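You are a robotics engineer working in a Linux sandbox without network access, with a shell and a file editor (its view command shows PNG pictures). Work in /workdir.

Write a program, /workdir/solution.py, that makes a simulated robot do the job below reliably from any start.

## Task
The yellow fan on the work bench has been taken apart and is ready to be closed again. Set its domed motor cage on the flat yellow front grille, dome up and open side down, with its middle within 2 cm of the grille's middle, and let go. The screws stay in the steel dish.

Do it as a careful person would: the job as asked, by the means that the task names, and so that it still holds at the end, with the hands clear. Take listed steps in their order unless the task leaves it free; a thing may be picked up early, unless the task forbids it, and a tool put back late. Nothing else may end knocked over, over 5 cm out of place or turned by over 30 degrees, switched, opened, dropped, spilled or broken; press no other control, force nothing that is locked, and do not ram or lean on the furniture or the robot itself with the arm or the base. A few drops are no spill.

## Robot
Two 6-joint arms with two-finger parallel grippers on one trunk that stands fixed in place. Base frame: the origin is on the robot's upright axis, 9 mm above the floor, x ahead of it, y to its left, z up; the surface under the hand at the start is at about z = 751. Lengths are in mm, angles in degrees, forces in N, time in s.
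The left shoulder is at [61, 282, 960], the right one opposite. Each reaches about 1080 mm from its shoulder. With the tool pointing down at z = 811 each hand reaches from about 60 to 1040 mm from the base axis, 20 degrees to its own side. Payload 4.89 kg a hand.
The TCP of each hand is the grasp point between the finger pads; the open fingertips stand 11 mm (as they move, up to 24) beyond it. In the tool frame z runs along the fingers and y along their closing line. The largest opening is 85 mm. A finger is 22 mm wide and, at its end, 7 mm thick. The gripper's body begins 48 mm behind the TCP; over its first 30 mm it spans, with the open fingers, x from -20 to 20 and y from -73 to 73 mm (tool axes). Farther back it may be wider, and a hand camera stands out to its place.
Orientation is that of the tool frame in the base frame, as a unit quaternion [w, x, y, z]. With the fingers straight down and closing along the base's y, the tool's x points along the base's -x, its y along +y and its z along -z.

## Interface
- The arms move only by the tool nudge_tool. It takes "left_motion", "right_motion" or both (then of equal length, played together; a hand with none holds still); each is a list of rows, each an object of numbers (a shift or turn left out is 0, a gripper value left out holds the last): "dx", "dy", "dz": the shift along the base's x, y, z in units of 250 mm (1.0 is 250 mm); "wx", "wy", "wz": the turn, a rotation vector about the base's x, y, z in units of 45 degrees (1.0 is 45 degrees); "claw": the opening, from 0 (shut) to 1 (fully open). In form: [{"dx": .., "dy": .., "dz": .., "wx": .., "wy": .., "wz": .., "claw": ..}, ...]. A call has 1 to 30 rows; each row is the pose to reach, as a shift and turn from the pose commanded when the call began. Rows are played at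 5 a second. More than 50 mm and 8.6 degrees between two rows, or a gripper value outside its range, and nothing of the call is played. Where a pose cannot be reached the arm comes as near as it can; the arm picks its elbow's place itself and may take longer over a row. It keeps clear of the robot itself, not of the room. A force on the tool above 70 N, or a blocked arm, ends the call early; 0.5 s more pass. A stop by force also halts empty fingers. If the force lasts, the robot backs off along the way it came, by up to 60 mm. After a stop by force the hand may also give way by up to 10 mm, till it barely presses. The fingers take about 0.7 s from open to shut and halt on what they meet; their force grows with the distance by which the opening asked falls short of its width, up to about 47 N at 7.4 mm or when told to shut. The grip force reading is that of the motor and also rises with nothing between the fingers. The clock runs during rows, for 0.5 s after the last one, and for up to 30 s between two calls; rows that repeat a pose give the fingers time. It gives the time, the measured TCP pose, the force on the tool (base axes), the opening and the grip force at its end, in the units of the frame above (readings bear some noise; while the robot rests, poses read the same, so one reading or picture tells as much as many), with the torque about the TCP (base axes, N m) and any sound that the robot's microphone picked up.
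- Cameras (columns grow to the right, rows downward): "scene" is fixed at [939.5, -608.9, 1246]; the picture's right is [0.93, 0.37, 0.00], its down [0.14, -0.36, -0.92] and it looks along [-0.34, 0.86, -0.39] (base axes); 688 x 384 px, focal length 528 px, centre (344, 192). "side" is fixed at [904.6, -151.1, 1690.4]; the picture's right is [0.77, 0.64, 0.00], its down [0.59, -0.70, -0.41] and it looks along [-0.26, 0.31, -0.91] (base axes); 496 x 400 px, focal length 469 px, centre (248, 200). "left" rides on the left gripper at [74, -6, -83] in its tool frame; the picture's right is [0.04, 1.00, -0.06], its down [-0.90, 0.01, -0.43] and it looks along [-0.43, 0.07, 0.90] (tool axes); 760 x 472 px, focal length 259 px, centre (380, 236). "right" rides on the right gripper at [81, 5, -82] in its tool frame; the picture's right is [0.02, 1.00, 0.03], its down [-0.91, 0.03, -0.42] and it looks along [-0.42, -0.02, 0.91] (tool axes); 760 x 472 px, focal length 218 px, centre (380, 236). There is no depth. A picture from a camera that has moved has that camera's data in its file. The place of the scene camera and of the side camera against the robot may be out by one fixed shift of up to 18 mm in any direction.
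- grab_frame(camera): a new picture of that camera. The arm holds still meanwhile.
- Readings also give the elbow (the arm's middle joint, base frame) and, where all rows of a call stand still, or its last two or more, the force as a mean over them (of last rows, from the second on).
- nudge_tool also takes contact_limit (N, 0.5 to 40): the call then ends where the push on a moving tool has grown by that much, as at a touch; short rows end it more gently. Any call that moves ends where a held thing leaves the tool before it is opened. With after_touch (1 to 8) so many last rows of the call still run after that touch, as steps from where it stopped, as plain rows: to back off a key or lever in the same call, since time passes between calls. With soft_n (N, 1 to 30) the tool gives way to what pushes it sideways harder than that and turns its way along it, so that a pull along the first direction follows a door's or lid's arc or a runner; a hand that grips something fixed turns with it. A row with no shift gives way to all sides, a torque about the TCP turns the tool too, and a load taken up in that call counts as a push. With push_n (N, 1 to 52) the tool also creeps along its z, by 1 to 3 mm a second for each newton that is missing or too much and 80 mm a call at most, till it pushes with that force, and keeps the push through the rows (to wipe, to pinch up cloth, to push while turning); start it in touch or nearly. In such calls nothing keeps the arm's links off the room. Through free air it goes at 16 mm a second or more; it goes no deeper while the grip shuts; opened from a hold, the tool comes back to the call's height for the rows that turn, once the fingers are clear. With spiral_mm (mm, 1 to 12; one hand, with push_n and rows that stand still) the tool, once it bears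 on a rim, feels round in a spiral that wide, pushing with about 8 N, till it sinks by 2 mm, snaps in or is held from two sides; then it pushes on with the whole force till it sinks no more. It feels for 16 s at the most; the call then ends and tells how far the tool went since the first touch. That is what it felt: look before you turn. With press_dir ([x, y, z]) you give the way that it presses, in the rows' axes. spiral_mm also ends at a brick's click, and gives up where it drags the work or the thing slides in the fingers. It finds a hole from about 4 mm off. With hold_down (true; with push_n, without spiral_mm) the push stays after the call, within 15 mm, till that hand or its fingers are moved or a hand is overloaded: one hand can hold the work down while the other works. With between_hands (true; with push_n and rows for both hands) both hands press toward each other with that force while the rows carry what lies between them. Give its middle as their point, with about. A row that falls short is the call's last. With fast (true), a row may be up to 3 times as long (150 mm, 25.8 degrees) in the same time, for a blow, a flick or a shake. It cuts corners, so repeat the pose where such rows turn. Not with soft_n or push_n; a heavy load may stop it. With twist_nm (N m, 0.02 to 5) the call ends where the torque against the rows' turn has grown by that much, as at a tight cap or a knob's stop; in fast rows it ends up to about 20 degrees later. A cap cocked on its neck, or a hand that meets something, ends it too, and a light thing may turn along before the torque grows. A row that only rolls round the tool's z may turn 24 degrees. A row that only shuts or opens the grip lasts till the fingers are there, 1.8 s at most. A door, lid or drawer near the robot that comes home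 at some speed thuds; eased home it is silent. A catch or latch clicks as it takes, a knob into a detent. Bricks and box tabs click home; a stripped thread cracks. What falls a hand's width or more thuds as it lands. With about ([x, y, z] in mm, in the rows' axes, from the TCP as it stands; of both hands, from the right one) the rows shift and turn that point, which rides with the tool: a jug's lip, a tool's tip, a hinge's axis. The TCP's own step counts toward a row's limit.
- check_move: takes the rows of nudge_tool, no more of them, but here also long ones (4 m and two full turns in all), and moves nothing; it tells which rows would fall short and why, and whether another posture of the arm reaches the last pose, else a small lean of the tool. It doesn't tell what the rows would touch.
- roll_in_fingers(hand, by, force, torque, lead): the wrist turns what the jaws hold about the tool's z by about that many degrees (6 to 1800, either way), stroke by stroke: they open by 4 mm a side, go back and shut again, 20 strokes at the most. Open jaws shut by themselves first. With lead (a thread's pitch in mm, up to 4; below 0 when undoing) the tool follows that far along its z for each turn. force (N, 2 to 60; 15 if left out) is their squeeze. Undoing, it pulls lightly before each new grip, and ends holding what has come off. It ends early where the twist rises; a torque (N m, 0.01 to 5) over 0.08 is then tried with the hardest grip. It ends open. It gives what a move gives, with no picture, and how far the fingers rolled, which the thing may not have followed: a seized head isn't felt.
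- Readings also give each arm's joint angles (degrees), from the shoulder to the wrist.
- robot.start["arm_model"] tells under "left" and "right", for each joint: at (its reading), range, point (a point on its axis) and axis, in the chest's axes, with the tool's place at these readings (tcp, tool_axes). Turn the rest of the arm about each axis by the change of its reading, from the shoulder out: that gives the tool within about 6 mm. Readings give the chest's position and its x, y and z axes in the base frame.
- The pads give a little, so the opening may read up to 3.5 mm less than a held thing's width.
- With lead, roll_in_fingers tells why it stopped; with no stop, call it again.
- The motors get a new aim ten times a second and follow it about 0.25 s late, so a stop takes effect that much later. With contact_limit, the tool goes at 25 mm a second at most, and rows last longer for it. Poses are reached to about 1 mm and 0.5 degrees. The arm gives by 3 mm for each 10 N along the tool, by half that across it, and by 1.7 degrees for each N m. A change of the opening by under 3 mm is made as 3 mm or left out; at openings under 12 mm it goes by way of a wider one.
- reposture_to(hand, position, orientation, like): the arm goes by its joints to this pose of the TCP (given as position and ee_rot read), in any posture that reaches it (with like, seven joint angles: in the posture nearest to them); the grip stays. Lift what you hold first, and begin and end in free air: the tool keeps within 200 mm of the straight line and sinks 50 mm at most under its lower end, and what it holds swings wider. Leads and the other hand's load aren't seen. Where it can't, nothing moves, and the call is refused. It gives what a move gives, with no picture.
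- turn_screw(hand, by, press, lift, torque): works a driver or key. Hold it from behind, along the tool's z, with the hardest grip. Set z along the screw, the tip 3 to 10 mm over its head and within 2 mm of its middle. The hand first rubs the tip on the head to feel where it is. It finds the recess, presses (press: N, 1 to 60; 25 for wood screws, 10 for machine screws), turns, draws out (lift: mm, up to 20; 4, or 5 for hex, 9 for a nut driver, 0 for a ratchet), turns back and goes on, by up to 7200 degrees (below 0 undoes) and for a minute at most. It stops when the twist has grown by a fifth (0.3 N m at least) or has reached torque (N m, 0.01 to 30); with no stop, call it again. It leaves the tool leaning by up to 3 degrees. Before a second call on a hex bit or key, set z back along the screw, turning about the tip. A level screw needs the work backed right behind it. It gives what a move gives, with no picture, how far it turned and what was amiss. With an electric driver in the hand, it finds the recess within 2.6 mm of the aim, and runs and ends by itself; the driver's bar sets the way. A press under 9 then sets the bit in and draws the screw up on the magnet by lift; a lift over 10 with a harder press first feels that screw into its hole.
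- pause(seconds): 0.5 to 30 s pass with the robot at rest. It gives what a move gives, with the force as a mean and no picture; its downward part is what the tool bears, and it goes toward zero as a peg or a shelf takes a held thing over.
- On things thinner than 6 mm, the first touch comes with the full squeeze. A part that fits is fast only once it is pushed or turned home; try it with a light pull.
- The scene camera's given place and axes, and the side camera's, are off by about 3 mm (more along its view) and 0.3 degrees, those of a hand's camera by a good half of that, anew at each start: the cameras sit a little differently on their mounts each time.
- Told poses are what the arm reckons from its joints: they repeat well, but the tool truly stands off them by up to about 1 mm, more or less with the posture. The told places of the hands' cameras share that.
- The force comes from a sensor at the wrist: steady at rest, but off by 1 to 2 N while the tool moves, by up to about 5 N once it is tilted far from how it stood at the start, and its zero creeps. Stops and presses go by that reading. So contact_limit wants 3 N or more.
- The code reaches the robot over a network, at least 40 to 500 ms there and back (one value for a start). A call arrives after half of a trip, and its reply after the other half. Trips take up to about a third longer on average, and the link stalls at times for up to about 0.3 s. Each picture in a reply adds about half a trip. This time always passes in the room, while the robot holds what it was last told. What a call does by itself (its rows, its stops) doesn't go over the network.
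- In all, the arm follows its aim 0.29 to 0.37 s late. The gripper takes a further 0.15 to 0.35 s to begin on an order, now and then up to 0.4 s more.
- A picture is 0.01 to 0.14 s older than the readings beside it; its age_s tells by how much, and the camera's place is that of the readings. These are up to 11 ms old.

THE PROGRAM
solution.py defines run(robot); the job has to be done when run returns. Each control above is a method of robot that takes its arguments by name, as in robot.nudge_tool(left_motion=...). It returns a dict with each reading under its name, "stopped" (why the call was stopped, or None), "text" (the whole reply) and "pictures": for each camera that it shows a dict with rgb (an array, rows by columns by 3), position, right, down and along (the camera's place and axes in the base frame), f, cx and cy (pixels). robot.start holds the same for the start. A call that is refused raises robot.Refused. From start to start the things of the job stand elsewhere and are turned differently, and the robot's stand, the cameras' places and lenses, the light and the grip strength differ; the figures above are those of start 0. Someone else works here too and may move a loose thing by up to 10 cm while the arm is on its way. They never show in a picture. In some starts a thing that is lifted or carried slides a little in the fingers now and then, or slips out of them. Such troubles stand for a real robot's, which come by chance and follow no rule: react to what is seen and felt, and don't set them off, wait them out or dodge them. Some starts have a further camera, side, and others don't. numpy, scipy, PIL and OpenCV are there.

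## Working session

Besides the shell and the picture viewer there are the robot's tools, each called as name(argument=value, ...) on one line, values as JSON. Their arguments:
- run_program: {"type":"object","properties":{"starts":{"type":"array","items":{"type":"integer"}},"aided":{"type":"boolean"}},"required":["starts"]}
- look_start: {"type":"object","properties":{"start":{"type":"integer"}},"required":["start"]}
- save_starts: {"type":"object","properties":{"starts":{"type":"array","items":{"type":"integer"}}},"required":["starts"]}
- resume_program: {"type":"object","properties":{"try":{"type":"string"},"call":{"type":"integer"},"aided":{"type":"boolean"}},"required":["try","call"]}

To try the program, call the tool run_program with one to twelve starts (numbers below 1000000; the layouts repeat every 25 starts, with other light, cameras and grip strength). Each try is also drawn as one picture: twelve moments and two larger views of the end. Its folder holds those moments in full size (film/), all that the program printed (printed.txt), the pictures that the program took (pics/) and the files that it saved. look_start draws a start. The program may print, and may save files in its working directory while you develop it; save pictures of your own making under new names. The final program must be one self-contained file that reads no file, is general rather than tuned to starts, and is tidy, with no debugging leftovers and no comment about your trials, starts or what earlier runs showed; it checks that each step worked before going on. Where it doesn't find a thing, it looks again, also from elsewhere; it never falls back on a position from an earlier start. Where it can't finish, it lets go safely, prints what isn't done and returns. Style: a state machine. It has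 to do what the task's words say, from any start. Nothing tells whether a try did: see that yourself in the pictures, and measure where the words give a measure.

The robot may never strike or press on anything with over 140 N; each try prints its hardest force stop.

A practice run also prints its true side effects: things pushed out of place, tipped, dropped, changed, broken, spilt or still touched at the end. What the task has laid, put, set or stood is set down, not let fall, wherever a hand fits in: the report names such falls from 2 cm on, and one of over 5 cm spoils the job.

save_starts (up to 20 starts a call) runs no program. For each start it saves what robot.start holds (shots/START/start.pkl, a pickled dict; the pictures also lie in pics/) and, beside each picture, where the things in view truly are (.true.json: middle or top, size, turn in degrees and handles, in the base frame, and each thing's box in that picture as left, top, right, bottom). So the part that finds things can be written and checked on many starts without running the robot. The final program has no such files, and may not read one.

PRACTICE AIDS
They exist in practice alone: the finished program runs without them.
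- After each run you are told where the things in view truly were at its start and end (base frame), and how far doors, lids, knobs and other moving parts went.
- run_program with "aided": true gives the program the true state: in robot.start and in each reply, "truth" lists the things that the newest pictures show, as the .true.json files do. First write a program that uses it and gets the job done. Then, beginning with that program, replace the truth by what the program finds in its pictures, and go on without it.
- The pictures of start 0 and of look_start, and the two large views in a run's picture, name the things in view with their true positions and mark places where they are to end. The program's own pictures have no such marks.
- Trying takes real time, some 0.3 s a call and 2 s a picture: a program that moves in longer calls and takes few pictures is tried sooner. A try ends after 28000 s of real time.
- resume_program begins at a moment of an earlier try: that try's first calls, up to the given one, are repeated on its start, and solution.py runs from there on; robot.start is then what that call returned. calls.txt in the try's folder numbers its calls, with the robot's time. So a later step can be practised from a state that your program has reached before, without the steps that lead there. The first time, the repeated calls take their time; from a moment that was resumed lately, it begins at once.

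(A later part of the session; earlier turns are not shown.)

run_program(starts=[2000,2001,2002,2003,2006,2007,2011,2014], aided=true)

```text
start 2000: the program ran to its end; ended at 124 s after 104 calls; force stops 0; side effects: none; picture: runs/014_start2000/film.png
truly, at the start (base frame, mm): desk fan motor cage middle [672.0, -36.0, 821.0], turned -31.0 degrees; desk fan middle [947.0, 219.0, 767.0], turned -128.0 degrees; desk fan switch middle [679.0, -13.0, 884.0], slid to 0.0 (shut 0.0, open 12.0); desk fan cord middle [734.0, -148.0, 772.0]; sponge middle [566.0, -300.0, 767.0]; desk fan impeller middle [677.0, -28.0, 775.0], turned to -0.0 degrees (shut 0.0, open 360.0); torch middle [783.0, -405.0, 773.0], turned -76.0 degrees; desk fan plug middle [859.0, -63.0, 758.0], turned 32.0 degrees
truly, at the end (base frame, mm): desk fan motor cage middle [940.0, 211.0, 837.0], turned -38.0 degrees; desk fan middle [947.0, 219.0, 767.0], turned -128.0 degrees; desk fan switch middle [948.0, 231.0, 901.0], slid to 0.0 (shut 0.0, open 12.0); desk fan impeller middle [947.0, 219.0, 792.0], turned to -39.9 degrees (shut 0.0, open 360.0); desk fan cord middle [803.0, -67.0, 785.0]; desk fan plug middle [859.0, -63.0, 758.0], turned 32.0 degrees; tester screwdriver middle [1108.0, 312.0, 759.0], turned -49.0 degrees; paint brush middle [1133.0, 377.0, 760.0], turned -50.0 degrees; screw dish middle [1249.0, 197.0, 763.0], turned -128.0 degrees
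truly, parts that move: desk fan switch slides from 0 (shut) to 12 (open) mm: 0 at the start, 0 to 0 on the way, 0 at the end; desk fan impeller turns from 0 (shut) to 360 (open) degrees: -0 at the start, -40 to 0.8 on the way, -39.9 at the end
  trouble: REHEARSED DROP at 228
  trouble: the cage left the fingers
Done: the motor cage is seated on the grille and the hands are clear.

start 2001: the program ran to its end; ended at 135 s after 102 calls; force stops 0; side effects: none; picture: runs/014_start2001/film.png
truly, at the start (base frame, mm): desk fan motor cage middle [757.0, 3.0, 838.0], turned 46.0 degrees; desk fan middle [939.0, 169.0, 784.0], turned -129.0 degrees; desk fan switch middle [736.0, 15.0, 901.0], slid to 0.0 (shut 0.0, open 12.0); sponge middle [632.0, -315.0, 785.0]; desk fan impeller middle [750.0, 9.0, 792.0], turned to 10.5 degrees (shut 0.0, open 360.0); desk fan cord middle [798.0, -149.0, 790.0]; torch middle [705.0, -399.0, 790.0], turned -114.0 degrees
truly, at the end (base frame, mm): desk fan motor cage middle [933.0, 162.0, 854.0], turned -39.0 degrees; desk fan middle [940.0, 171.0, 784.0], turned -130.0 degrees; desk fan switch middle [942.0, 182.0, 918.0], slid to 0.0 (shut 0.0, open 12.0); desk fan impeller middle [940.0, 171.0, 809.0], turned to -4.9 degrees (shut 0.0, open 360.0); desk fan cord middle [812.0, -102.0, 793.0]; tester screwdriver middle [1091.0, 260.0, 776.0], turned -34.0 degrees; desk fan plug middle [860.0, -186.0, 775.0], turned 51.0 degrees; paint brush middle [1111.0, 343.0, 777.0], turned -45.0 degrees; screw dish middle [1240.0, 142.0, 780.0], turned -129.0 degrees
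truly, parts that move: desk fan switch slides from 0 (shut) to 12 (open) mm: 0 at the start, 0 to 0 on the way, 0 at the end; desk fan impeller turns from 0 (shut) to 360 (open) degrees: 10.5 at the start, -5.7 to 18.1 on the way, -4.9 at the end; spares drawer slides from 0 (shut) to 320 (open) mm: 0 at the start, 0 to 0 on the way, 0 at the end; tool drawer slides from 0 (shut) to 320 (open) mm: 0 at the start, 0 to 0 on the way, 0 at the end
  trouble: REHEARSED DROP at 58
  trouble: the arm could not carry the cage as planned
Done: the motor cage is seated on the grille and the hands are clear.

start 2002: the program ran to its end; ended at 153 s after 107 calls; force stops 0; side effects: none; picture: runs/014_start2002/film.png
truly, at the start (base frame, mm): desk fan motor cage middle [660.0, -132.0, 824.0], turned -124.0 degrees; desk fan middle [908.0, 86.0, 770.0], turned -135.0 degrees; desk fan switch middle [682.0, -140.0, 886.0], slid to 0.0 (shut 0.0, open 12.0); desk fan cord middle [626.0, -243.0, 776.0]; desk fan plug middle [810.0, -277.0, 761.0], turned 82.0 degrees; torch middle [660.0, -548.0, 776.0], turned -86.0 degrees; desk fan impeller middle [668.0, -137.0, 778.0], turned to -13.0 degrees (shut 0.0, open 360.0); sponge middle [470.0, -351.0, 770.0]
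truly, at the end (base frame, mm): desk fan motor cage middle [901.0, 79.0, 840.0], turned -44.0 degrees; desk fan middle [909.0, 87.0, 770.0], turned -135.0 degrees; desk fan switch middle [911.0, 98.0, 903.0], slid to 0.0 (shut 0.0, open 12.0); desk fan impeller middle [909.0, 87.0, 794.0], turned to -16.3 degrees (shut 0.0, open 360.0); desk fan cord middle [767.0, -167.0, 781.0]; desk fan plug middle [810.0, -277.0, 761.0], turned 82.0 degrees; tester screwdriver middle [1066.0, 158.0, 762.0], turned -53.0 degrees; screw dish middle [1205.0, 30.0, 766.0], turned -135.0 degrees; paint brush middle [1131.0, 202.0, 762.0], turned -46.0 degrees
truly, parts that move: desk fan switch slides from 0 (shut) to 12 (open) mm: 0 at the start, 0 to 0 on the way, 0 at the end; desk fan impeller turns from 0 (shut) to 360 (open) degrees: -13 at the start, -18.5 to -11.1 on the way, -16.3 at the end; spares drawer slides from 0 (shut) to 320 (open) mm: 0 at the start, 0 to 0 on the way, 0 at the end
  trouble: REHEARSED DROP at 218
  trouble: the cage left the fingers
Done: the motor cage is seated on the grille and the hands are clear.

start 2003: the program ran to its end; ended at 139 s after 104 calls; force stops 0; side effects: none; picture: runs/014_start2003/film.png
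truly, at the start (base frame, mm): desk fan motor cage middle [720.0, -95.0, 828.0], turned 75.0 degrees; desk fan middle [923.0, 62.0, 774.0], turned -133.0 degrees; desk fan switch middle [696.0, -95.0, 891.0], slid to 0.0 (shut 0.0, open 12.0); desk fan cord middle [745.0, -224.0, 780.0]; desk fan impeller middle [711.0, -93.0, 782.0], turned to 0.0 degrees (shut 0.0, open 360.0); desk fan plug middle [791.0, -301.0, 765.0], turned 19.0 degrees; sponge middle [589.0, -439.0, 775.0]
truly, at the end (base frame, mm): desk fan motor cage middle [930.0, 50.0, 845.0], turned -46.0 degrees; desk fan middle [938.0, 57.0, 774.0], turned -136.0 degrees; desk fan switch middle [940.0, 69.0, 908.0], slid to 0.0 (shut 0.0, open 12.0); desk fan impeller middle [938.0, 57.0, 799.0], turned to -0.7 degrees (shut 0.0, open 360.0); desk fan cord middle [748.0, -192.0, 784.0]; tester screwdriver middle [1093.0, 117.0, 766.0], turned -69.0 degrees; desk fan plug middle [791.0, -301.0, 765.0], turned 19.0 degrees; paint brush middle [1185.0, 180.0, 767.0], turned -37.0 degrees
truly, parts that move: desk fan switch slides from 0 (shut) to 12 (open) mm: 0 at the start, 0 to 0 on the way, 0 at the end; desk fan impeller turns from 0 (shut) to 360 (open) degrees: 0 at the start, -4.4 to 5.1 on the way, -0.7 at the end; spares drawer slides from 0 (shut) to 320 (open) mm: 0 at the start, 0 to 0 on the way, 0 at the end; tool drawer slides from 0 (shut) to 320 (open) mm: 0 at the start, 0 to 0 on the way, 0 at the end
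  trouble: REHEARSED DROP at 30
  trouble: the arm could not carry the cage as planned
Done: the motor cage is seated on the grille and the hands are clear.

start 2006: the program ran to its end; ended at 157 s after 119 calls; force stops 0; side effects: none; picture: runs/014_start2006/film.png
truly, at the start (base frame, mm): desk fan motor cage middle [664.0, -97.0, 826.0], turned 146.0 degrees; desk fan middle [942.0, 68.0, 772.0], turned -139.0 degrees; desk fan switch middle [656.0, -119.0, 888.0], slid to 0.0 (shut 0.0, open 12.0); desk fan cord middle [734.0, -206.0, 778.0]; desk fan plug middle [732.0, -272.0, 763.0], turned 51.0 degrees; desk fan impeller middle [659.0, -104.0, 780.0], turned to 3.3 degrees (shut 0.0, open 360.0); sponge middle [492.0, -297.0, 772.0]; torch middle [660.0, -466.0, 778.0], turned -27.0 degrees
truly, at the end (base frame, mm): desk fan motor cage middle [948.0, 71.0, 846.0], turned -89.0 degrees; desk fan middle [956.0, 72.0, 772.0], turned -139.0 degrees; desk fan switch middle [971.0, 78.0, 908.0], slid to 0.0 (shut 0.0, open 12.0); desk fan impeller middle [957.0, 72.0, 800.0], turned to 35.9 degrees (shut 0.0, open 360.0); desk fan cord middle [767.0, -92.0, 784.0]; tester screwdriver middle [1111.0, 94.0, 764.0], turned -77.0 degrees; paint brush middle [1144.0, 238.0, 764.0], turned -69.0 degrees; screw dish middle [1235.0, -8.0, 768.0], turned -139.0 degrees; spray bottle trigger middle [1326.0, 125.0, 981.0], turned to -0.0 degrees (shut 0.0, open 20.0); desk fan plug middle [732.0, -272.0, 763.0], turned 51.0 degrees
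truly, parts that move: desk fan switch slides from 0 (shut) to 12 (open) mm: 0 at the start, 0 to 0 on the way, 0 at the end; desk fan impeller turns from 0 (shut) to 360 (open) degrees: 3.3 at the start, -15.6 to 47.2 on the way, 35.9 at the end; spares drawer slides from 0 (shut) to 320 (open) mm: 0 at the start, 0 to 0 on the way, 0 at the end; tool drawer slides from 0 (shut) to 320 (open) mm: 0 at the start, 0 to 0 on the way, 0 at the end; spray bottle trigger turns from 0 (shut) to 20 (open) degrees: -0 at the start, -0 to -0 on the way, -0 at the end
  trouble: REHEARSED DROP at 98
  trouble: the arm could not carry the cage as planned
Done: the motor cage is seated on the grille and the hands are clear.

start 2007: the program ran to its end; ended at 138 s after 111 calls; force stops 0; side effects: none; picture: runs/014_start2007/film.png
truly, at the start (base frame, mm): desk fan motor cage middle [576.0, -168.0, 823.0], turned 121.0 degrees; desk fan middle [943.0, 56.0, 769.0], turned -141.0 degrees; desk fan switch middle [559.0, -185.0, 885.0], slid to 0.0 (shut 0.0, open 12.0); desk fan impeller middle [568.0, -173.0, 777.0], turned to 0.4 degrees (shut 0.0, open 360.0); desk fan cord middle [687.0, -235.0, 774.0]; sponge middle [445.0, -345.0, 769.0]; desk fan plug middle [781.0, -206.0, 760.0], turned -5.0 degrees; torch middle [620.0, -472.0, 775.0], turned -20.0 degrees
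truly, at the end (base frame, mm): desk fan motor cage middle [951.0, 60.0, 839.0], turned -49.0 degrees; desk fan middle [960.0, 67.0, 769.0], turned -139.0 degrees; desk fan switch middle [963.0, 79.0, 902.0], slid to 0.0 (shut 0.0, open 12.0); desk fan cord middle [745.0, -173.0, 779.0]; desk fan plug middle [781.0, -207.0, 760.0], turned -3.0 degrees; desk fan impeller middle [960.0, 68.0, 793.0], turned to -36.7 degrees (shut 0.0, open 360.0); tester screwdriver middle [1117.0, 109.0, 761.0], turned -40.0 degrees; paint brush middle [1167.0, 185.0, 761.0], turned -50.0 degrees; torch middle [620.0, -472.0, 775.0], turned -20.0 degrees
truly, parts that move: desk fan switch slides from 0 (shut) to 12 (open) mm: 0 at the start, 0 to 0 on the way, 0 at the end; desk fan impeller turns from 0 (shut) to 360 (open) degrees: 0.4 at the start, -37.5 to 5.2 on the way, -36.7 at the end; spares drawer slides from 0 (shut) to 320 (open) mm: 0 at the start, 0 to 0 on the way, 0 at the end; spray bottle trigger turns from 0 (shut) to 20 (open) degrees: -0 at the start, -0 to -0 on the way, -0 at the end
  trouble: REHEARSED DROP at 159
  trouble: the cage left the fingers
Done: the motor cage is seated on the grille and the hands are clear.

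start 2011: the program ran to its end; ended at 153 s after 115 calls; force stops 0; side effects: none; picture: runs/014_start2011/film.png
truly, at the start (base frame, mm): desk fan motor cage middle [545.0, 405.0, 836.0], turned 98.0 degrees; desk fan middle [611.0, 639.0, 782.0], turned -94.0 degrees; sponge middle [595.0, 98.0, 783.0]; desk fan switch middle [522.0, 396.0, 899.0], slid to 0.0 (shut 0.0, open 12.0); desk fan cord middle [658.0, 292.0, 787.0]; torch middle [815.0, 58.0, 788.0], turned 25.0 degrees; desk fan plug middle [669.0, 312.0, 773.0], turned 81.0 degrees; desk fan impeller middle [535.0, 404.0, 790.0], turned to 5.9 degrees (shut 0.0, open 360.0); tester screwdriver middle [690.0, 805.0, 774.0], turned 11.0 degrees
truly, at the end (base frame, mm): desk fan motor cage middle [610.0, 632.0, 852.0], turned -4.0 degrees; desk fan middle [610.0, 643.0, 782.0], turned -95.0 degrees; desk fan switch middle [605.0, 653.0, 916.0], slid to 0.0 (shut 0.0, open 12.0); desk fan impeller middle [610.0, 643.0, 807.0], turned to -56.8 degrees (shut 0.0, open 360.0); desk fan cord middle [659.0, 341.0, 797.0]; desk fan plug middle [669.0, 312.0, 773.0], turned 82.0 degrees; tester screwdriver middle [690.0, 805.0, 774.0], turned 11.0 degrees; screw dish middle [871.0, 793.0, 778.0], turned -94.0 degrees; paint brush middle [714.0, 911.0, 775.0], turned -19.0 degrees; sponge middle [595.0, 98.0, 783.0]; spray bottle trigger middle [848.0, 1008.0, 992.0], turned to -0.0 degrees (shut 0.0, open 20.0)
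truly, parts that move: desk fan switch slides from 0 (shut) to 12 (open) mm: 0 at the start, 0 to 0 on the way, 0 at the end; desk fan impeller turns from 0 (shut) to 360 (open) degrees: 5.9 at the start, -59.5 to 8.8 on the way, -56.8 at the end; spray bottle trigger turns from 0 (shut) to 20 (open) degrees: -0 at the start, -0 to -0 on the way, -0 at the end
  trouble: REHEARSED DROP at 128
  trouble: the cage left the fingers
Done: the motor cage is seated on the grille and the hands are clear.

start 2014: the program ran to its end; ended at 104 s after 100 calls; force stops 0; side effects: none; picture: runs/014_start2014/film.png
truly, at the start (base frame, mm): desk fan motor cage middle [687.0, -214.0, 838.0], turned -32.0 degrees; desk fan middle [959.0, 22.0, 784.0], turned -136.0 degrees; desk fan switch middle [694.0, -191.0, 901.0], slid to 0.0 (shut 0.0, open 12.0); desk fan impeller middle [692.0, -206.0, 792.0], turned to -18.3 degrees (shut 0.0, open 360.0); sponge middle [574.0, -433.0, 784.0]; desk fan cord middle [794.0, -356.0, 796.0]; desk fan plug middle [809.0, -253.0, 775.0], turned 115.0 degrees; spares drawer middle [647.0, -136.0, 652.0], slid to 0.0 (shut 0.0, open 320.0); torch middle [706.0, -577.0, 790.0], turned -16.0 degrees
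truly, at the end (base frame, mm): desk fan motor cage middle [951.0, 15.0, 855.0], turned -45.0 degrees; desk fan middle [958.0, 22.0, 784.0], turned -136.0 degrees; desk fan switch middle [963.0, 33.0, 919.0], slid to 0.0 (shut 0.0, open 12.0); desk fan impeller middle [957.0, 23.0, 810.0], turned to -82.7 degrees (shut 0.0, open 360.0); desk fan cord middle [888.0, -223.0, 800.0]; desk fan plug middle [809.0, -253.0, 775.0], turned 115.0 degrees; tester screwdriver middle [1118.0, 100.0, 776.0], turned -52.0 degrees
truly, parts that move: desk fan switch slides from 0 (shut) to 12 (open) mm: 0 at the start, 0 to 0 on the way, 0 at the end; desk fan impeller turns from 0 (shut) to 360 (open) degrees: -18.3 at the start, -85.4 to -6 on the way, -82.7 at the end; spares drawer slides from 0 (shut) to 320 (open) mm: 0 at the start, 0 to 0 on the way, 0 at the end
  trouble: REHEARSED DROP at 219
  trouble: the cage left the fingers
Done: the motor cage is seated on the grille and the hands are clear.
```

```bash
cd /workdir && wc -l dev/sol.py && sed -n 1,380p dev/sol.py
```

```text
1085 dev/sol.py
"""Set the fan's domed motor cage on its front grille.

The dome is wider than the jaws, so the cage is pinched by the upright plate of its stand, on the
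side away from the cord. It is turned until the cord trails behind, carried low, centred over the
grille by sight and lowered by touch. Both parts are found by fitting their outlines to the yellow
in the pictures of all cameras.

Lengths are in mm, angles in degrees, poses are 4 x 4 matrices in the base frame. A part's own
frame stands on its axis, level with what the part stands on; the cage's x points to its plate.
"""
from collections import Counter, namedtuple
from itertools import product

import cv2
import numpy as np
from scipy.spatial.transform import Rotation

HANDS = ("left", "right")
BENCH_Z = 760.0         # rough height of the bench; only a first guess for the search
SEAT_Z = 20.0           # height of the cage's frame over the grille's when it is seated
CARRY_Z = 43.0          # height of the carried cage: its impeller just clears the grille
CROSS_Z = 58.0          # its height over the grille's rim, with room to slide in the fingers
APART = 260.0           # distance at which the cage stands on the bench clear of the grille
CAGE_MIDDLE = (9, 0, 70)    # of the whole cage with its stand
PLATE_X = 104.0         # from the cage's axis to the middle of the plate's thickness
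PINCH_Z = 108.0         # height of the TCP on the plate
CORD_Z = 125.0          # height at which the cord arches over the plate
PLATE_WIDTHS = (4.0, 9.8)   # openings that tell of the plate, and nothing else, in the jaws
JAWS = 85.0
ENTRY_OPENING = 21.0    # lets one finger pass between the plate and the dome
FINGERTIP = 24.0
BACK_OFF = 80.0         # along the tool, from the pinch to where the fingers are clear
FLAT_LEAN = 55.0        # lean of the fingers at which a cord that hangs on them slides off
ROLL_LIMIT = 168.0
ARM_GAP = 210.0         # least distance between the middle lines of the two arms
STRAIGHT_CORD = np.array([-3.0, 3.0])
DOWN = np.diag([-1.0, 1.0, -1.0])


# ------------------------------------------------------------------------------------ geometry

def rot(vector):
    return Rotation.from_rotvec(np.asarray(vector, float), degrees=True).as_matrix()


def rotvec(matrix):
    return Rotation.from_matrix(matrix).as_rotvec(degrees=True)


def frame(rotation=np.eye(3), position=(0, 0, 0)):
    pose = np.eye(4)
    pose[:3, :3], pose[:3, 3] = rotation, position
    return pose


def upright(position, yaw):
    return frame(rot([0, 0, yaw]), position)


def apply(pose, points):
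    return np.asarray(points, float) @ pose[:3, :3].T + pose[:3, 3]


def raised(pose, by):
    return frame(position=(0, 0, by)) @ pose


def backed(tool, by):
    return tool @ frame(position=(0, 0, -by))


def wrap(angle):
    return (angle + 180.0) % 360.0 - 180.0


def heading(vector):
    return np.degrees(np.arctan2(vector[1], vector[0]))


def yaw_of(pose):
    return heading([pose[0, 0] + pose[1, 1], pose[1, 0] - pose[0, 1]])


def tilt_of(pose):
    return np.degrees(np.arccos(np.clip(pose[2, 2], -1, 1)))


def gap(a, b):
    """Distance and angle between two poses."""
    return np.linalg.norm(a[:3, 3] - b[:3, 3]), np.linalg.norm(rotvec(a[:3, :3] @ b[:3, :3].T))


def level_distance(a, b):
    return np.linalg.norm((a - b)[:2, 3])


def close_to(a, b, distance, angle):
    apart, turned = gap(a, b)
    return apart <= distance and turned <= angle


def lean_to(direction):
    """Rotation vector that takes straight down to this direction."""
    axis = np.cross([0, 0, -1], direction)
    size = np.linalg.norm(axis)
    return axis / max(size, 1e-9) * np.degrees(np.arctan2(size, -direction[2]))


def eased(steps):
    """Fractions of a way that starts and ends gently and is nowhere faster than 1 / steps."""
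    count = max(1, int(np.ceil(1.5 * steps)))
    t = np.arange(1, count + 1) / count
    return t * t * (3 - 2 * t)


def blend(a, b, t):
    turn = rotvec(b[:3, :3] @ a[:3, :3].T)
    return frame(rot(turn * t) @ a[:3, :3], a[:3, 3] + t * (b[:3, 3] - a[:3, 3]))


def line(a, b, step, turn_step=5.0):
    distance, angle = gap(a, b)
    return [blend(a, b, t) for t in eased(max(distance / step, angle / turn_step))]


# -------------------------------------------------------------------------------- the two parts

def circle(radius, z, x=0.0, count=48):
    angles = np.arange(count) * 2 * np.pi / count
    return np.c_[x + radius * np.cos(angles), radius * np.sin(angles), np.full(count, z)]


def box(xs, ys, zs):
    return np.array(list(product(xs, ys, zs)), float)


def at_corners(points):
    return [points @ rot([0, 0, angle]).T for angle in (45, 135, 225, 315)]


def cage_solids():
    profile = ((83.5, 21), (81, 60), (81, 100), (76, 110), (69.5, 118), (56, 123.5), (30, 128.5))
    leg = np.vstack([box((68, 102), (33, 47), [106.5]), box((84, 102), (18, 32), [25.5])])
    tab = np.vstack([circle(9.5, z, x, 12) for x in (86, 108) for z in (20, 22.5)])
    plate = np.vstack([box((100.4, 108.6), (-54.8, 54.8), [117]),
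                       box((100.4, 108.6), (-34.8, 34.8), [23.5])])
    return {"body": [np.vstack([circle(r, z) for r, z in profile]),
                     np.vstack([circle(92.5, 19), circle(92.5, 23)]), *at_corners(tab)],
            "stand": [plate, leg, leg * [1, -1, 1], box((66, 82), (-8, 8), (98, 114))],
            "marks": [box((1.4, 24.6), (-20.5, 20.5), [128.5]),
                      box((-19.7, -8.4), (-12.3, 0.4), (128.5, 137.7))]}


def grille_solids():
    levels = ((3.5, 97.5, 26.2, 38.5), (16, 101, 29.2, 39.5), (31, 99, 27.6, 39.9))
    lobe = np.vstack([np.vstack([circle(tip, z, 109.3, 24), box([86], (-neck, neck), [z])])
                      for z, _, tip, neck in levels])
    return {"ring": [np.vstack([circle(r, z) for z, r, _, _ in levels])], "lobes": at_corners(lobe)}


# solids: convex pieces by group; all are yellow but the "marks", the label and the switch.
# bands: (height, inner radius, outer radius, weight) of rings that are yellow (+) or not (-).
# yaws: the headings from which a search starts. spread: how loosely x, y, z, tilts and yaw are held.
Part = namedtuple("Part", "solids bands yaws spread")
PARTS = {
    "cage": Part(cage_solids(), ((115, 0, 55, 1.0), (60, 0, 65, 0.5), (115, 135, 160, -0.4)),
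                 range(0, 360, 12), np.array([60, 60, 20, 6, 6, 40.0])),
    "grille": Part(grille_solids(), ((26, 80, 98, 1.0), (5, 0, 30, 0.3), (26, 150, 175, -0.6)),
                   range(0, 90, 10), np.array([60, 60, 12, 0.1, 0.1, 40.0])),
}


def hand_solids(tool, opening):
    """Generous convex pieces round a gripper, its camera and its wrist."""
    half = opening / 2
    tip = FINGERTIP - 13 * (opening / JAWS) ** 2
    finger = np.vstack([box((-13, 13), (half - 2, half + 10), [tip + 3]),
                        box((-14, 14), (half - 2, half + 18), [tip - 38])])
    linkage = np.vstack([box((-19, 19), (half - 3, half + 24), [tip - 34]),
                         box((-21, 21), (0, 60 + half / 3), [-62])])
    pieces = [finger, finger * [1, -1, 1], linkage, linkage * [1, -1, 1],
              box((-34, 34), (-42, 42), (-56, -80)), box((-50, 50), (-60, 60), (-300, -70)),
              box((30, 115), (-35, 35), (-135, -65))]
    return [apply(tool, piece) for piece in pieces]


# -------------------------------------------------------------------------------------- seeing

class View:
    """One picture: how yellow each pixel is, and which pixels the robot hides."""

    def __init__(self, camera, picture, robot_solids):
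        self.camera = camera
        self.eye = np.array(picture["position"], float)
        self.axes = np.array([picture[key] for key in ("right", "down", "along")], float)
        self.focal = picture["f"]
        self.centre = np.array([picture["cx"], picture["cy"]]) - 0.5
        rgb = np.asarray(picture["rgb"], np.float32)[..., :3]
        red, green, blue = cv2.split(cv2.GaussianBlur(rgb, (0, 0), 0.6))
        chroma = np.minimum(red, green) - blue - 0.4 * np.maximum(red - green, 0)
        yellow = chroma / (np.maximum(red, green) + 12)
        self.yellow = np.clip(yellow / max(np.percentile(yellow, 99.5), 0.45), 0, 1).astype("f4")
        self.hidden = self.paint(robot_solids, np.zeros(3))

    def local(self, points, shift):
        return (points - self.eye) @ self.axes.T - shift

    def pixels(self, points, shift):
        local = self.local(points, shift)
        return self.centre + self.focal * local[..., :2] / np.maximum(local[..., 2:], 1e-3)

    def hull(self, points, shift):
        """Order and pixels of the corners of a convex piece's outline; None if not in front."""
        if self.local(points, shift)[:, 2].min() < 10:
            return None
        uv = self.pixels(points, shift)
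        order = cv2.convexHull(uv.astype("f4"), returnPoints=False)[:, 0]
        return order, uv[order]

    def paint(self, solids, shift):
        mask = np.zeros(self.yellow.shape, np.uint8)
        for hull in filter(None, (self.hull(solid, shift) for solid in solids)):
            cv2.fillConvexPoly(mask, np.round(hull[1] * 8).astype(np.int32), 1, shift=3)
        return mask

    def filled(self, size):
        """The yellowness with gaps of up to this many pixels closed."""
        kernel = cv2.getStructuringElement(cv2.MORPH_ELLIPSE, (int(size) | 1,) * 2)
        return cv2.morphologyEx(self.yellow, cv2.MORPH_CLOSE, kernel)

    @staticmethod
    def read(image, uv, outside=0):
        uv = np.clip(uv, -100, 10000).astype("f4")
        return cv2.remap(image, uv[..., 0], uv[..., 1], cv2.INTER_LINEAR, borderValue=outside)

    def outline(self, solid, shift, spacing):
        """Points round a convex piece's outline, with their outward normals in the picture."""
        hull = self.hull(solid, shift)
        if hull is None or len(hull[0]) < 3:
            return np.zeros((0, 3)), np.zeros((0, 2))
        order, uv = hull
        sides = np.roll(uv, -1, 0) - uv
        lengths = np.linalg.norm(sides, axis=1) + 1e-9
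        way = np.r_[0, np.cumsum(lengths)]
        at = np.arange(spacing / 2, way[-1], max(spacing, way[-1] / 400))
        side = np.searchsorted(way, at) - 1
        t = ((at - way[side]) / lengths[side])[:, None]
        points = solid[order[side]] * (1 - t) + solid[np.roll(order, -1)[side]] * t
        return points, sides[side, ::-1] * [1, -1] / lengths[side, None]

    def find_edges(self, uv, normals, reach):
        """How far along each normal, in pixels, the yellow ends, and whether it does."""
        steps = np.arange(-reach - 4, reach + 4.01, 0.5)
        profiles = self.read(self.yellow, uv[:, None] + normals[:, None] * steps[:, None], 1)
        windows = np.lib.stride_tricks.sliding_window_view(profiles, 17, axis=1)
        steps = steps[8:-8]
        inner = windows[..., 4:7].mean(-1)
        drop = (inner - windows[..., 11:].max(-1)) * (inner > 0.45) * np.minimum(inner / 0.7, 1)
        best = np.argmax(drop * np.exp(-0.5 * (steps / (reach + 1)) ** 2), 1)
        rows = np.arange(len(best))
        window = windows[rows, best]
        high, low = window[:, 3:9].max(1, keepdims=True), window[:, 11:14].mean(1, keepdims=True)
        share = np.clip((window[:, 5:12] - low) / np.maximum(high - low, 1e-3), 0, 1)
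        return steps[best] - 1.75 + 0.5 * share.sum(1), drop[rows, best] > 0.16


Match = namedtuple("Match", "points groups slopes errors found pixel_size")
Estimate = namedtuple("Estimate", "poses shifts support")


def yellow_solids(poses):
    return [apply(pose, solid) for name, pose in poses.items()
            for group, solids in PARTS[name].solids.items() if group != "marks" for solid in solids]


def silhouette(view, name, pose, shift, cover, spacing):
    """Points, normals and groups of the edges at which a part's yellow would end in a picture."""
    from_above = apply(np.linalg.inv(pose), view.eye) - [0, 0, 128]
    pieces = []
    for group, solids in PARTS[name].solids.items():
        if group != "marks" or from_above[2] > 0.3 * np.linalg.norm(from_above):
            for solid in solids:
                points, normals = view.outline(apply(pose, solid), shift, spacing)
                pieces.append((points, normals, np.full(len(points), group, "U5")))
    points, normals, groups = (np.concatenate(column) for column in zip(*pieces))
    if len(points):
        marks = groups == "marks"
        beyond = view.pixels(points, shift)[:, None] + normals[:, None] * np.c_[[1.5, 3.0, 4.5]]
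        shown = ~view.read(view.hidden, beyond, 1).any(1)
        shown &= marks | ~view.read(cover, beyond).any(1)
        normals = np.where(marks[:, None], -normals, normals)
        points, normals, groups = points[shown], normals[shown], groups[shown]
    return points, normals, groups


def match_outline(view, name, pose, shift, cover, reach, spacing):
    """Compare the outline that a part would show with the picture; errors and reach are in mm."""
    points, normals, groups = silhouette(view, name, pose, shift, cover, spacing)
    if len(points) < 8:
        return None
    local = view.local(points, shift)
    pixel_size = local[:, 2] / view.focal
    errors, found = view.find_edges(view.pixels(points, shift), normals,
                                    int(np.clip(reach / np.median(pixel_size), 2, 40)))
    slopes = np.c_[normals, -(normals * local[:, :2]).sum(1) / local[:, 2]]
    return Match(points, groups, slopes, errors * pixel_size, found, pixel_size)


class Eyes:
    """Finds the parts in a set of views, allowing for cameras that sit a little off."""

    REACHES = (15, 13, 11, 9, 6, 4, 3, 2, 2, 2)     # how far edges are sought in each round of a fit
    SURE = 0.55         # share of its outline that a part must show to count as seen

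    def __init__(self):
        self.fixed_shifts = {}

    def mounting(self, camera):
        """Expected shift of a camera along its own axes, and how far it may be from that."""
        if camera in HANDS:
            return np.zeros(3), np.array([1.5, 1.5, 2.5])
        if camera in self.fixed_shifts:
            return self.fixed_shifts[camera], np.full(3, 3.0)
        return np.zeros(3), np.full(3, 11.0)

    def calibrate(self, estimate):
        for camera, shift in estimate.shifts.items():
            if camera not in HANDS:
                self.fixed_shifts.setdefault(camera, shift)

    def fit(self, views, start, names, spacing=3.0):
        """Move the named parts, and the cameras, until the outlines agree with the views."""
        cameras = sorted({view.camera for view in views})
        poses, shifts = dict(start), {camera: self.mounting(camera)[0] for camera in cameras}
        spread = np.concatenate([PARTS[name].spread for name in names]
                                + [self.mounting(camera)[1] for camera in cameras])
        first_camera = 6 * len(names)
        state = np.zeros(len(spread))
        for reach in self.REACHES:
            normal, pull = np.diag(spread ** -2.0), -state / spread ** 2
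            tally = {name: {} for name in names}
            for view in views:
                shift, column = shifts[view.camera], first_camera + 3 * cameras.index(view.camera)
                cover = view.paint(yellow_solids(poses), shift)
                for index, name in enumerate(names):
                    match = match_outline(view, name, poses[name], shift, cover, reach, spacing)
                    if match is None:
                        continue
                    push = match.slopes @ view.axes
                    arms = match.points - poses[name][:3, 3]
                    rows = np.zeros((len(push), len(state)))
                    rows[:, 6 * index:6 * index + 6] = np.c_[push, np.radians(np.cross(arms, push))]
                    rows[:, column:column + 3] = -match.slopes
                    noise = np.hypot(0.5, 0.6 * match.pixel_size)
                    weights = match.found / (1 + (match.errors / (noise + reach / 4)) ** 2) ** 2
                    weights *= spacing / 15 / noise ** 2
                    normal += rows.T @ (rows * weights[:, None])
                    pull += rows.T @ (weights * match.errors)
                    agrees = match.found & (abs(match.errors) < 2 * noise + (reach - 2) / 4)
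                    for group in np.unique(match.groups):
                        tally[name].setdefault(group, []).extend(agrees[match.groups == group])
            state += np.linalg.solve(normal, pull)
            for index, name in enumerate(names):
                change = state[6 * index:6 * index + 6]
                poses[name] = frame(rot(change[3:]) @ start[name][:3, :3],
                                    start[name][:3, 3] + change[:3])
            for camera, change in zip(cameras, state[first_camera:].reshape(-1, 3)):
                shifts[camera] = self.mounting(camera)[0] + change
        return Estimate(poses, shifts, {name: self.support(tally[name], spacing) for name in names})

    @staticmethod
    def support(tally, spacing):
        """Share of the outline that was found, leaning to the group that agrees least."""
        shares = [sum(hits) / (len(hits) + 12 / spacing)
                  for hits in tally.values() if len(hits) * spacing > 40]
        enough = min(1.0, sum(map(sum, tally.values())) * spacing / 200)
        return enough * (min(shares) + np.mean(shares)) / 2 if shares else 0.0

    def likely_places(self, views, name, others, bench_z, count=3, cell=10.0):
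        """Places over the bench where the views show a yellow shape of about the part's size."""
```

```bash
cd /workdir && sed -n 380,760p dev/sol.py
```

```text
        """Places over the bench where the views show a yellow shape of about the part's size."""
        x, y = np.meshgrid(np.arange(150, 1400, cell), np.arange(-950, 1050, cell), indexing="ij")
        offsets = np.arange(-18, 19) * cell
        radii = np.hypot(*np.meshgrid(offsets, offsets))
        score = np.zeros(x.shape, "f4")
        for view in views:
            shift = self.mounting(view.camera)[0]
            votes = np.clip((view.filled(9) - 0.6) * 8, -1, 1).astype("f4")
            votes[(view.hidden | view.paint(yellow_solids(others), shift)) > 0] = 0
            for height, inner, outer, weight in PARTS[name].bands:
                layer = np.dstack([x, y, np.full(x.shape, bench_z + height)])
                band = ((radii >= inner) & (radii <= outer)).astype("f4")
                seen = view.read(votes, view.pixels(layer, shift))
                score += weight * cv2.filter2D(seen, -1, band / band.sum())
        for _ in range(count):
            peak = np.unravel_index(np.argmax(score), score.shape)
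            yield np.array([x[peak], y[peak], bench_z])
            score[np.hypot(x - x[peak], y - y[peak]) < 70] = -np.inf

    def likely_poses(self, views, name, others, place):
        """For each heading, the pose near a place whose outline best parts yellow from the rest."""
        moves = box(range(-56, 57, 7), range(-56, 57, 7), [0])
        scores = np.zeros((len(PARTS[name].yaws), len(moves)))
        for view in views:
            shift = self.mounting(view.camera)[0]
            pixel_size = max(view.local(place + [0, 0, 50], shift)[2], 150) / view.focal
            filled = cv2.GaussianBlur(view.filled(14 / pixel_size), (0, 0), 3 / pixel_size)
            filled[(view.hidden | view.paint(yellow_solids(others), shift)) > 0] = np.nan
            for score, yaw in zip(scores, PARTS[name].yaws):
                pose = upright(place, yaw)
                cover = view.paint(yellow_solids({name: pose}), shift)
                points, normals, _ = silhouette(view, name, pose, shift, cover, 6.0)
                if len(points):
                    uv, step = view.pixels(points + moves[:, None], shift), normals * 5 / pixel_size
                    contrast = view.read(filled, uv - step, np.nan) - view.read(filled, uv + step, np.nan)
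                    score += np.nansum(np.clip(contrast, -0.3, 0.3), 1)
        return [upright(place + moves[np.argmax(scores[row])], PARTS[name].yaws[row])
                for row in np.argsort(-scores.max(1))]

    def search(self, views, name, others, places):
        """Best estimate of a part that is near one of these places."""
        best = None
        for place in places:
            for pose in self.likely_poses(views, name, others, place)[:3]:
                guess = self.fit(views, {**others, name: pose}, [name])
                if best is None or guess.support[name] > best.support[name]:
                    best = guess
                if best.support[name] > self.SURE + 0.2:
                    return best
        return best

    def locate(self, views, expected, bench_z):
        """Estimate of the parts that are seen: where they are expected, or else anywhere."""
        tracked = self.fit(views, expected, list(expected)) if expected else None
        poses = dict(tracked.poses) if tracked else {}
        for name in PARTS:
            support = tracked.support[name] if name in expected else 0.0
            if support > self.SURE and close_to(poses[name], expected[name], 8, 4):
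                continue
            others = {other: pose for other, pose in poses.items() if other != name}
            places = [expected[name][:3, 3]] if name in expected else []
            for place in self.likely_places(views, name, others, bench_z):
                places += [place, place + [0, 0, SEAT_Z]] if name == "cage" else [place]
            found = self.search(views, name, others, places)
            if found.support[name] > support:
                poses[name], support = found.poses[name], found.support[name]
            if support < self.SURE - 0.15:
                poses.pop(name, None)
        if not poses:
            return Estimate({}, {}, {})
        final = self.fit(views, poses, list(poses))
        seen = {name: pose for name, pose in final.poses.items() if final.support[name] > self.SURE}
        return final._replace(poses=seen)


def cord_span(view, cage, shift):
    """Least and greatest y of the cord: the grey patch on the yellow stand nearest its outlet."""
    x, y = np.meshgrid(np.arange(89, 110, 0.5), np.arange(-48, 48.1, 0.5))
    uv = view.pixels(apply(cage, np.dstack([x, y, np.full(x.shape, CORD_Z)])), shift)
    stand = view.paint([apply(cage, solid) for solid in PARTS["cage"].solids["stand"]], shift)
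    stand = view.read(cv2.erode(stand, np.ones((7, 7))) & ~view.hidden, uv) > 0
    yellow = view.read(view.yellow, uv)
    grey = stand & (yellow < 0.4 * np.median(yellow[stand])) if stand.any() else stand
    count, patches = cv2.connectedComponents(grey.astype(np.uint8))
    patches = [patch for patch in (patches == label for label in range(1, count)) if patch.sum() > 30]
    if not patches:
        return STRAIGHT_CORD
    cord = min(patches, key=lambda patch: np.hypot(x[patch] - 75, y[patch]).min())
    return np.array([y[cord].min(), y[cord].max()])


# ------------------------------------------------------------------------------------ planning

Posture = namedtuple("Posture", "slack pan roll skeleton")
Pinch = namedtuple("Pinch", "cost side grip cord_clearance")
Plan = namedtuple("Plan", "cost hand side grip turn goal on_grille")


class Arm:
    """An arm with its elbow up and its wrist ahead: what it reaches and where its links lie."""

    def __init__(self, model, chest):
        points, axes = np.array(model["point"]) + chest, np.array(model["axis"])
        across = axes[1]
        self.base = np.r_[points[0, :2], points[1, 2]]
        self.upper = np.linalg.norm(np.cross(points[3] - points[1], across))
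        self.fore = np.linalg.norm(np.cross(points[4] - points[3], across))
        self.offset = (points[6] - points[0]) @ across
        self.wrist = abs((points[6] - points[5]) @ axes[5])
        self.tool = abs((np.array(model["tcp"]) + chest - points[5]) @ axes[6])

    def postures(self, tools):
        """For each pose: reach to spare, pan and roll angles, and points along the links."""
        tools = np.reshape(tools, (-1, 4, 4))
        tcp, x_axis, z_axis = tools[:, :3, 3], tools[:, :3, 0], tools[:, :3, 2]
        hand = tcp - self.tool * z_axis
        away = hand - self.base
        radius = np.maximum(np.hypot(away[:, 0], away[:, 1]), abs(self.offset) + 1)
        pan = np.arctan2(away[:, 1], away[:, 0]) - np.arcsin(self.offset / radius)
        ahead = np.c_[np.cos(pan), np.sin(pan), 0 * pan]
        across = np.c_[-np.sin(pan), np.cos(pan), 0 * pan]
        link = np.cross(z_axis, across)
        link /= np.linalg.norm(link, axis=1, keepdims=True)
        wrist = hand - self.wrist * link
        out, up = ((wrist - self.base) * ahead).sum(1), wrist[:, 2] - self.base[2]
        span = np.hypot(out, up)
        bend = (self.upper ** 2 + span ** 2 - self.fore ** 2) / (2 * self.upper * span)
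        rise = (np.arctan2(up, out) + np.arccos(np.clip(bend, -1, 1)))[:, None]
        elbow = self.base + self.upper * (np.cos(rise) * ahead + np.sin(rise) * [0, 0, 1])
        roll = np.arctan2((np.cross(link, x_axis) * z_axis).sum(1), -(link * x_axis).sum(1))
        joints = np.stack([self.base + self.offset * across, elbow + self.offset * across, elbow,
                           wrist - self.offset * across, wrist, hand, tcp], 1)
        skeleton = np.concatenate([joints[:, :-1] * (1 - t) + joints[:, 1:] * t
                                   for t in np.linspace(0, 1, 5)], 1)
        return Posture(self.upper + self.fore - span, np.degrees(pan), np.degrees(roll), skeleton)

    def slack(self, path):
        """Least reach to spare along a path; below 0 too where the wrist would have to wind up."""
        posture = self.postures(path)
        roll = np.unwrap(posture.roll, period=360)
        return posture.slack.min() if abs(roll).max() <= ROLL_LIMIT else -1.0

    def route(self, a, b):
        """Straight way between two poses that rolls the wrist within its range."""
        ends = []
        for tool in (a, b):
            posture, lean = self.postures(tool), lean_to(tool[:3, 2])
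            rough = posture.pan[0] + posture.roll[0]
            yaw = yaw_of(rot(-lean) @ tool[:3, :3] @ DOWN)
            ends.append(np.r_[tool[:3, 3], lean, rough + wrap(yaw - rough)])
        change = ends[1] - ends[0]
        turn = np.linalg.norm(change[3:6]) + abs(change[6])
        way = ends[0] + eased(max(np.linalg.norm(change[:3]) / 42, turn / 7.8))[:, None] * change
        return [frame(rot(at[3:6]) @ rot([0, 0, at[6]]) @ DOWN, at[:3]) for at in way]

    def rest_pose(self):
        return frame(DOWN, self.base + [330, 0.25 * self.base[1], 150])


def pinches(cord):
    """Tool poses in the cage's frame that pinch the plate between a leg and the cord's outlet."""
    for side, lean, flip in product((1, -1), (0, 10, 20, 30), (1, -1)):
        sin, cos = np.sin(np.radians(lean)), np.cos(np.radians(lean))
        z_axis = np.array([0, -side * sin, -cos])
        x_axis = flip * np.array([0, side * cos, -sin])
        grip = frame(np.c_[x_axis, np.cross(z_axis, x_axis), z_axis], [PLATE_X, side * 15, PINCH_Z])
        clearance = 15 + ((CORD_Z - PINCH_Z) * sin - 11) / cos - max(side * cord)
        cost = abs(lean - 18) / 20 + (1 - flip) / 4 + max(0, 12 - clearance) / 8
        yield Pinch(cost, side, grip, clearance)


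def hover(cage, grip):
    """Tool pose on the way into the pinch at which the fingertips are still over the whole cage."""
    tool = cage @ grip
    top = max(apply(cage, solid)[:, 2].max() for solids in PARTS["cage"].solids.values()
              for solid in solids)
    return backed(tool, FINGERTIP + (top + 22 - tool[2, 3]) / max(-tool[2, 2], 0.5))


def lifted(cage, bench_z):
    """The cage level and high enough to be carried."""
    lowest = apply(cage, circle(70, 0, count=12))[:, 2].min()
    return upright([*cage[:2, 3], max(bench_z + CARRY_Z, lowest + 15)], yaw_of(cage))


def carry_path(start, turn, goal):
    """Poses of the lifted cage: it turns on the spot, then goes straight to the goal."""
    path = [start @ upright((0, 0, 0), turn * t) for t in np.linspace(0, 1, int(abs(turn) / 15) + 2)]
    return path + [blend(path[-1], goal, t) for t in (0.33, 0.67, 1)]


def transfers(arms, cage, holds, goals, bench_z, on_grille):
    """All ways, cheapest first, in which one hand takes the cage to one of the (cost, pose) goals."""
    start, ways, plans = lifted(cage, bench_z), [], []
    for cost, goal in goals:
        short = wrap(yaw_of(goal) - yaw_of(start))
        over = raised(goal, bench_z + CARRY_Z - goal[2, 3])
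        for turn in (short, short - np.copysign(360, short)):
            if abs(turn) <= 250:
                ways.append((cost, goal, turn, np.array([cage, *carry_path(start, turn, over)])))
    for hand, hold in product(arms, holds):
        entry = hover(cage, hold.grip)
        if arms[hand].slack([entry, cage @ hold.grip]) < 6:
            continue
        for cost, goal, turn, path in ways:
            slack = arms[hand].slack([entry, *(path @ hold.grip), backed(goal @ hold.grip, BACK_OFF)])
            if slack >= 6:
                cost += hold.cost + abs(turn) / 120 + max(0, 40 - slack) / 15
                plans.append(Plan(cost, hand, hold.side, hold.grip, turn, goal, on_grille))
    return sorted(plans, key=lambda plan: plan.cost)


def seats(grille, trail):
    """Goals on the grille with the plate toward the trailing cord, best with tabs on the lobes."""
    yaws = trail + wrap(4 * (yaw_of(grille) - trail)) / 4 + np.arange(-120, 121, 10)
    return [((abs(yaw - trail) / 45) ** 2 + 2 * (abs(wrap(4 * (yaw - yaw_of(grille)))) > 1),
             upright(grille[:3, 3] + [0, 0, SEAT_Z], yaw)) for yaw in yaws if abs(yaw - trail) <= 75]


def beside(grille, cage, spacing, yaw):
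    """Pose on the bench at this distance from the grille, on the cage's side of it."""
    away = rot([0, 0, heading((cage - grille)[:3, 3])]) @ [max(spacing, APART), 0, 0]
    return upright(grille[:3, 3] + away, yaw)


def plan_move(arms, cage, grille, holds, trail):
    """Plan to seat the cage, or else to stand it where a second grip can; None if there is none."""
    bench_z, goals = grille[2, 3], seats(grille, trail)
    direct = transfers(arms, cage, holds, goals, bench_z, True)
    if direct:
        return direct[0]
    distance = level_distance(cage, grille)
    stops = [(abs(turn) / 60, beside(grille, cage, spacing, trail + turn))
             for spacing in (distance, distance - 80, APART) for turn in (0, -30, 30, -60, 60)]
    next_holds = [[hold for hold in pinches(STRAIGHT_CORD) if hold.side == side] for side in (1, -1)]
    tried = []
    for plan in transfers(arms, cage, holds, stops, bench_z, False):
        if not any(plan.goal is goal for goal in tried):
            tried.append(plan.goal)
            if all(transfers(arms, plan.goal, some, goals, bench_z, True) for some in next_holds):
                return plan
    return None


def viewpoints(arm, target, mount, lowest):
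    """Tool poses, best first, whose camera sees the target clear of the fingers."""
    toward_arm = heading(arm.base - target)
    options = []
    for distance, slant, side in product((260, 320, 400, 500, 620), (0, 14, 28, 42, 54),
                                         (0, -30, 30, -60, 60, -85, 85)):
        if slant or not side:
            look = rot([0, 0, toward_arm + side]) @ rot([0, slant, 0]) @ [0, 0, -1]
            rotation = rot(lean_to(look)) @ rot([0, 0, toward_arm + 180]) @ DOWN
            tool = frame(rotation, target - rotation @ (mount + [-distance / 8, 0, distance]))
            if tool[2, 3] >= lowest and arm.slack(tool) > 15:
                options.append((distance / 100 + slant / 18 + abs(side) / 150, tool))
    return [tool for _, tool in sorted(options, key=lambda option: option[0])]


# ------------------------------------------------------------------------------------ the robot

class Body:
    """Moves the hands and takes the pictures."""

    def __init__(self, robot):
        self.robot, self.reading = robot, robot.start
        chest = np.array(self.reading["chest position"], float)
        self.arms = {hand: Arm(self.reading["arm_model"][hand], chest) for hand in HANDS}
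        self.cameras = list(self.reading["pictures"])
        self.mounts = {hand: apply(np.linalg.inv(self.tool(hand)),
                                   self.reading["pictures"][hand]["position"]) for hand in HANDS}

    def tool(self, hand):
        w, x, y, z = self.reading[hand + "_ee_rot"]
        return frame(Rotation.from_quat([x, y, z, w]).as_matrix(), self.reading[hand + "_position"])

    def opening(self, hand):
        return self.reading[hand + "_grip_width"]

    def lift_force(self, hand):
        """Upward force on the tool at rest."""
        self.reading = self.robot.pause(seconds=0.5)
        return self.reading[hand + "_wrist_force"][2]

    def follow(self, hand, path, opening=None, **options):
        """Play a path of tool poses from where the hand is; True if it came to the path's end."""
        aim = self.tool(hand)
        for first in range(0, len(path), 22):
            part, rows = path[first:first + 22], []
            for pose in part:
                values = np.r_[(pose - aim)[:3, 3] / 250, rotvec(pose[:3, :3] @ aim[:3, :3].T) / 45]
                rows.append(dict(zip(("dx", "dy", "dz", "wx", "wy", "wz"), values.tolist())))
                if opening is not None:
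                    rows[-1]["claw"] = opening / JAWS
            self.reading = self.robot.nudge_tool(**{hand + "_motion": rows}, **options)
            aim = part[-1]
            if self.reading["stopped"] or not close_to(self.tool(hand), aim, 5, 2.5):
                return False
        return True

    def move(self, hand, goal, step, **options):
        return self.follow(hand, line(self.tool(hand), goal, step), **options)

    def feel(self, hand, goal, step, limit):
        """Go slowly toward the goal; True if nothing was touched on the way."""
        distance, angle = gap(self.tool(hand), goal)
        count = int(max(distance / step, angle / 4)) + 1
        path = [blend(self.tool(hand), goal, (index + 1) / count) for index in range(count)]
        return self.follow(hand, path, contact_limit=limit)

    def set_jaws(self, hand, opening):
        self.follow(hand, [self.tool(hand)], opening)
        self.reading = self.robot.pause(seconds=0.5)

    def is_clear(self, hand, path):
        """Whether the arm keeps away from the other one along the path."""
        other = other_hand(hand)
        still = self.arms[other].postures(self.tool(other)).skeleton[0]
        links = self.arms[hand].postures([self.tool(hand), *path]).skeleton
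        gaps = np.linalg.norm(links[:, :, None] - still, axis=-1).min((1, 2))
        return gaps.min() >= min(ARM_GAP, gaps[0] - 1)

    def make_room(self, hand, path):
        """Send the other hand to its rest if it is in the way of this one's path."""
        if not self.is_clear(hand, path):
            self.rest(other_hand(hand))

    def rest(self, hand):
        arm = self.arms[hand]
        return self.follow(hand, arm.route(self.tool(hand), arm.rest_pose()), JAWS)

    def watch(self, hand, target, lowest):
        """Bring a hand's camera to the best free viewpoint for the target."""
        arm = self.arms[hand]
        for tool in viewpoints(arm, target, self.mounts[hand], lowest):
            if close_to(tool, self.tool(hand), 15, 4):
                return True
            path = arm.route(self.tool(hand), tool)
            if self.is_clear(hand, path):
                return self.follow(hand, path, JAWS)
        return False

    def views(self, pictures=None):
        """Views of these pictures, or of new ones from all cameras."""
        solids = []
        for hand in HANDS:
            solids += hand_solids(self.tool(hand), self.opening(hand))
            links = self.arms[hand].postures(self.tool(hand)).skeleton[0]
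            solids += [point + box(*[(-48, 48)] * 3) for point in links.reshape(5, 6, 3)[:, 2:5]
                       .reshape(-1, 3)]
        if pictures is None:
            pictures = {camera: self.robot.grab_frame(camera=camera)["pictures"][camera]
                        for camera in self.cameras}
        return [View(camera, picture, solids) for camera, picture in pictures.items()]


def other_hand(hand):
    return HANDS[1 - HANDS.index(hand)]


# ---------------------------------------------------------------------------- the state machine

class Job:
    """Each state is a method that does one step, checks it and returns the next state."""

    MAX_VISITS = {"search": 8, "inspect": 16, "approach": 24, "pinch": 10, "carry": 40, "align": 30}

    def __init__(self, robot):
        self.body, self.eyes = Body(robot), Eyes()
        self.poses = {}             # where the parts were seen last
        self.views, self.estimate = [], None
        self.bench_z = BENCH_Z
        self.trail = None           # heading from the grille to where the cord comes from
        self.plan = None
        self.grip = None            # tool pose in the cage's frame while the fingers are at the plate
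        self.empty_force = 0.0
        self.bad_side = None        # side of the plate on which the last pinch failed
        self.regrips = 0
        self.visits = Counter()
        self.trouble = "the cage is not on the grille"
```

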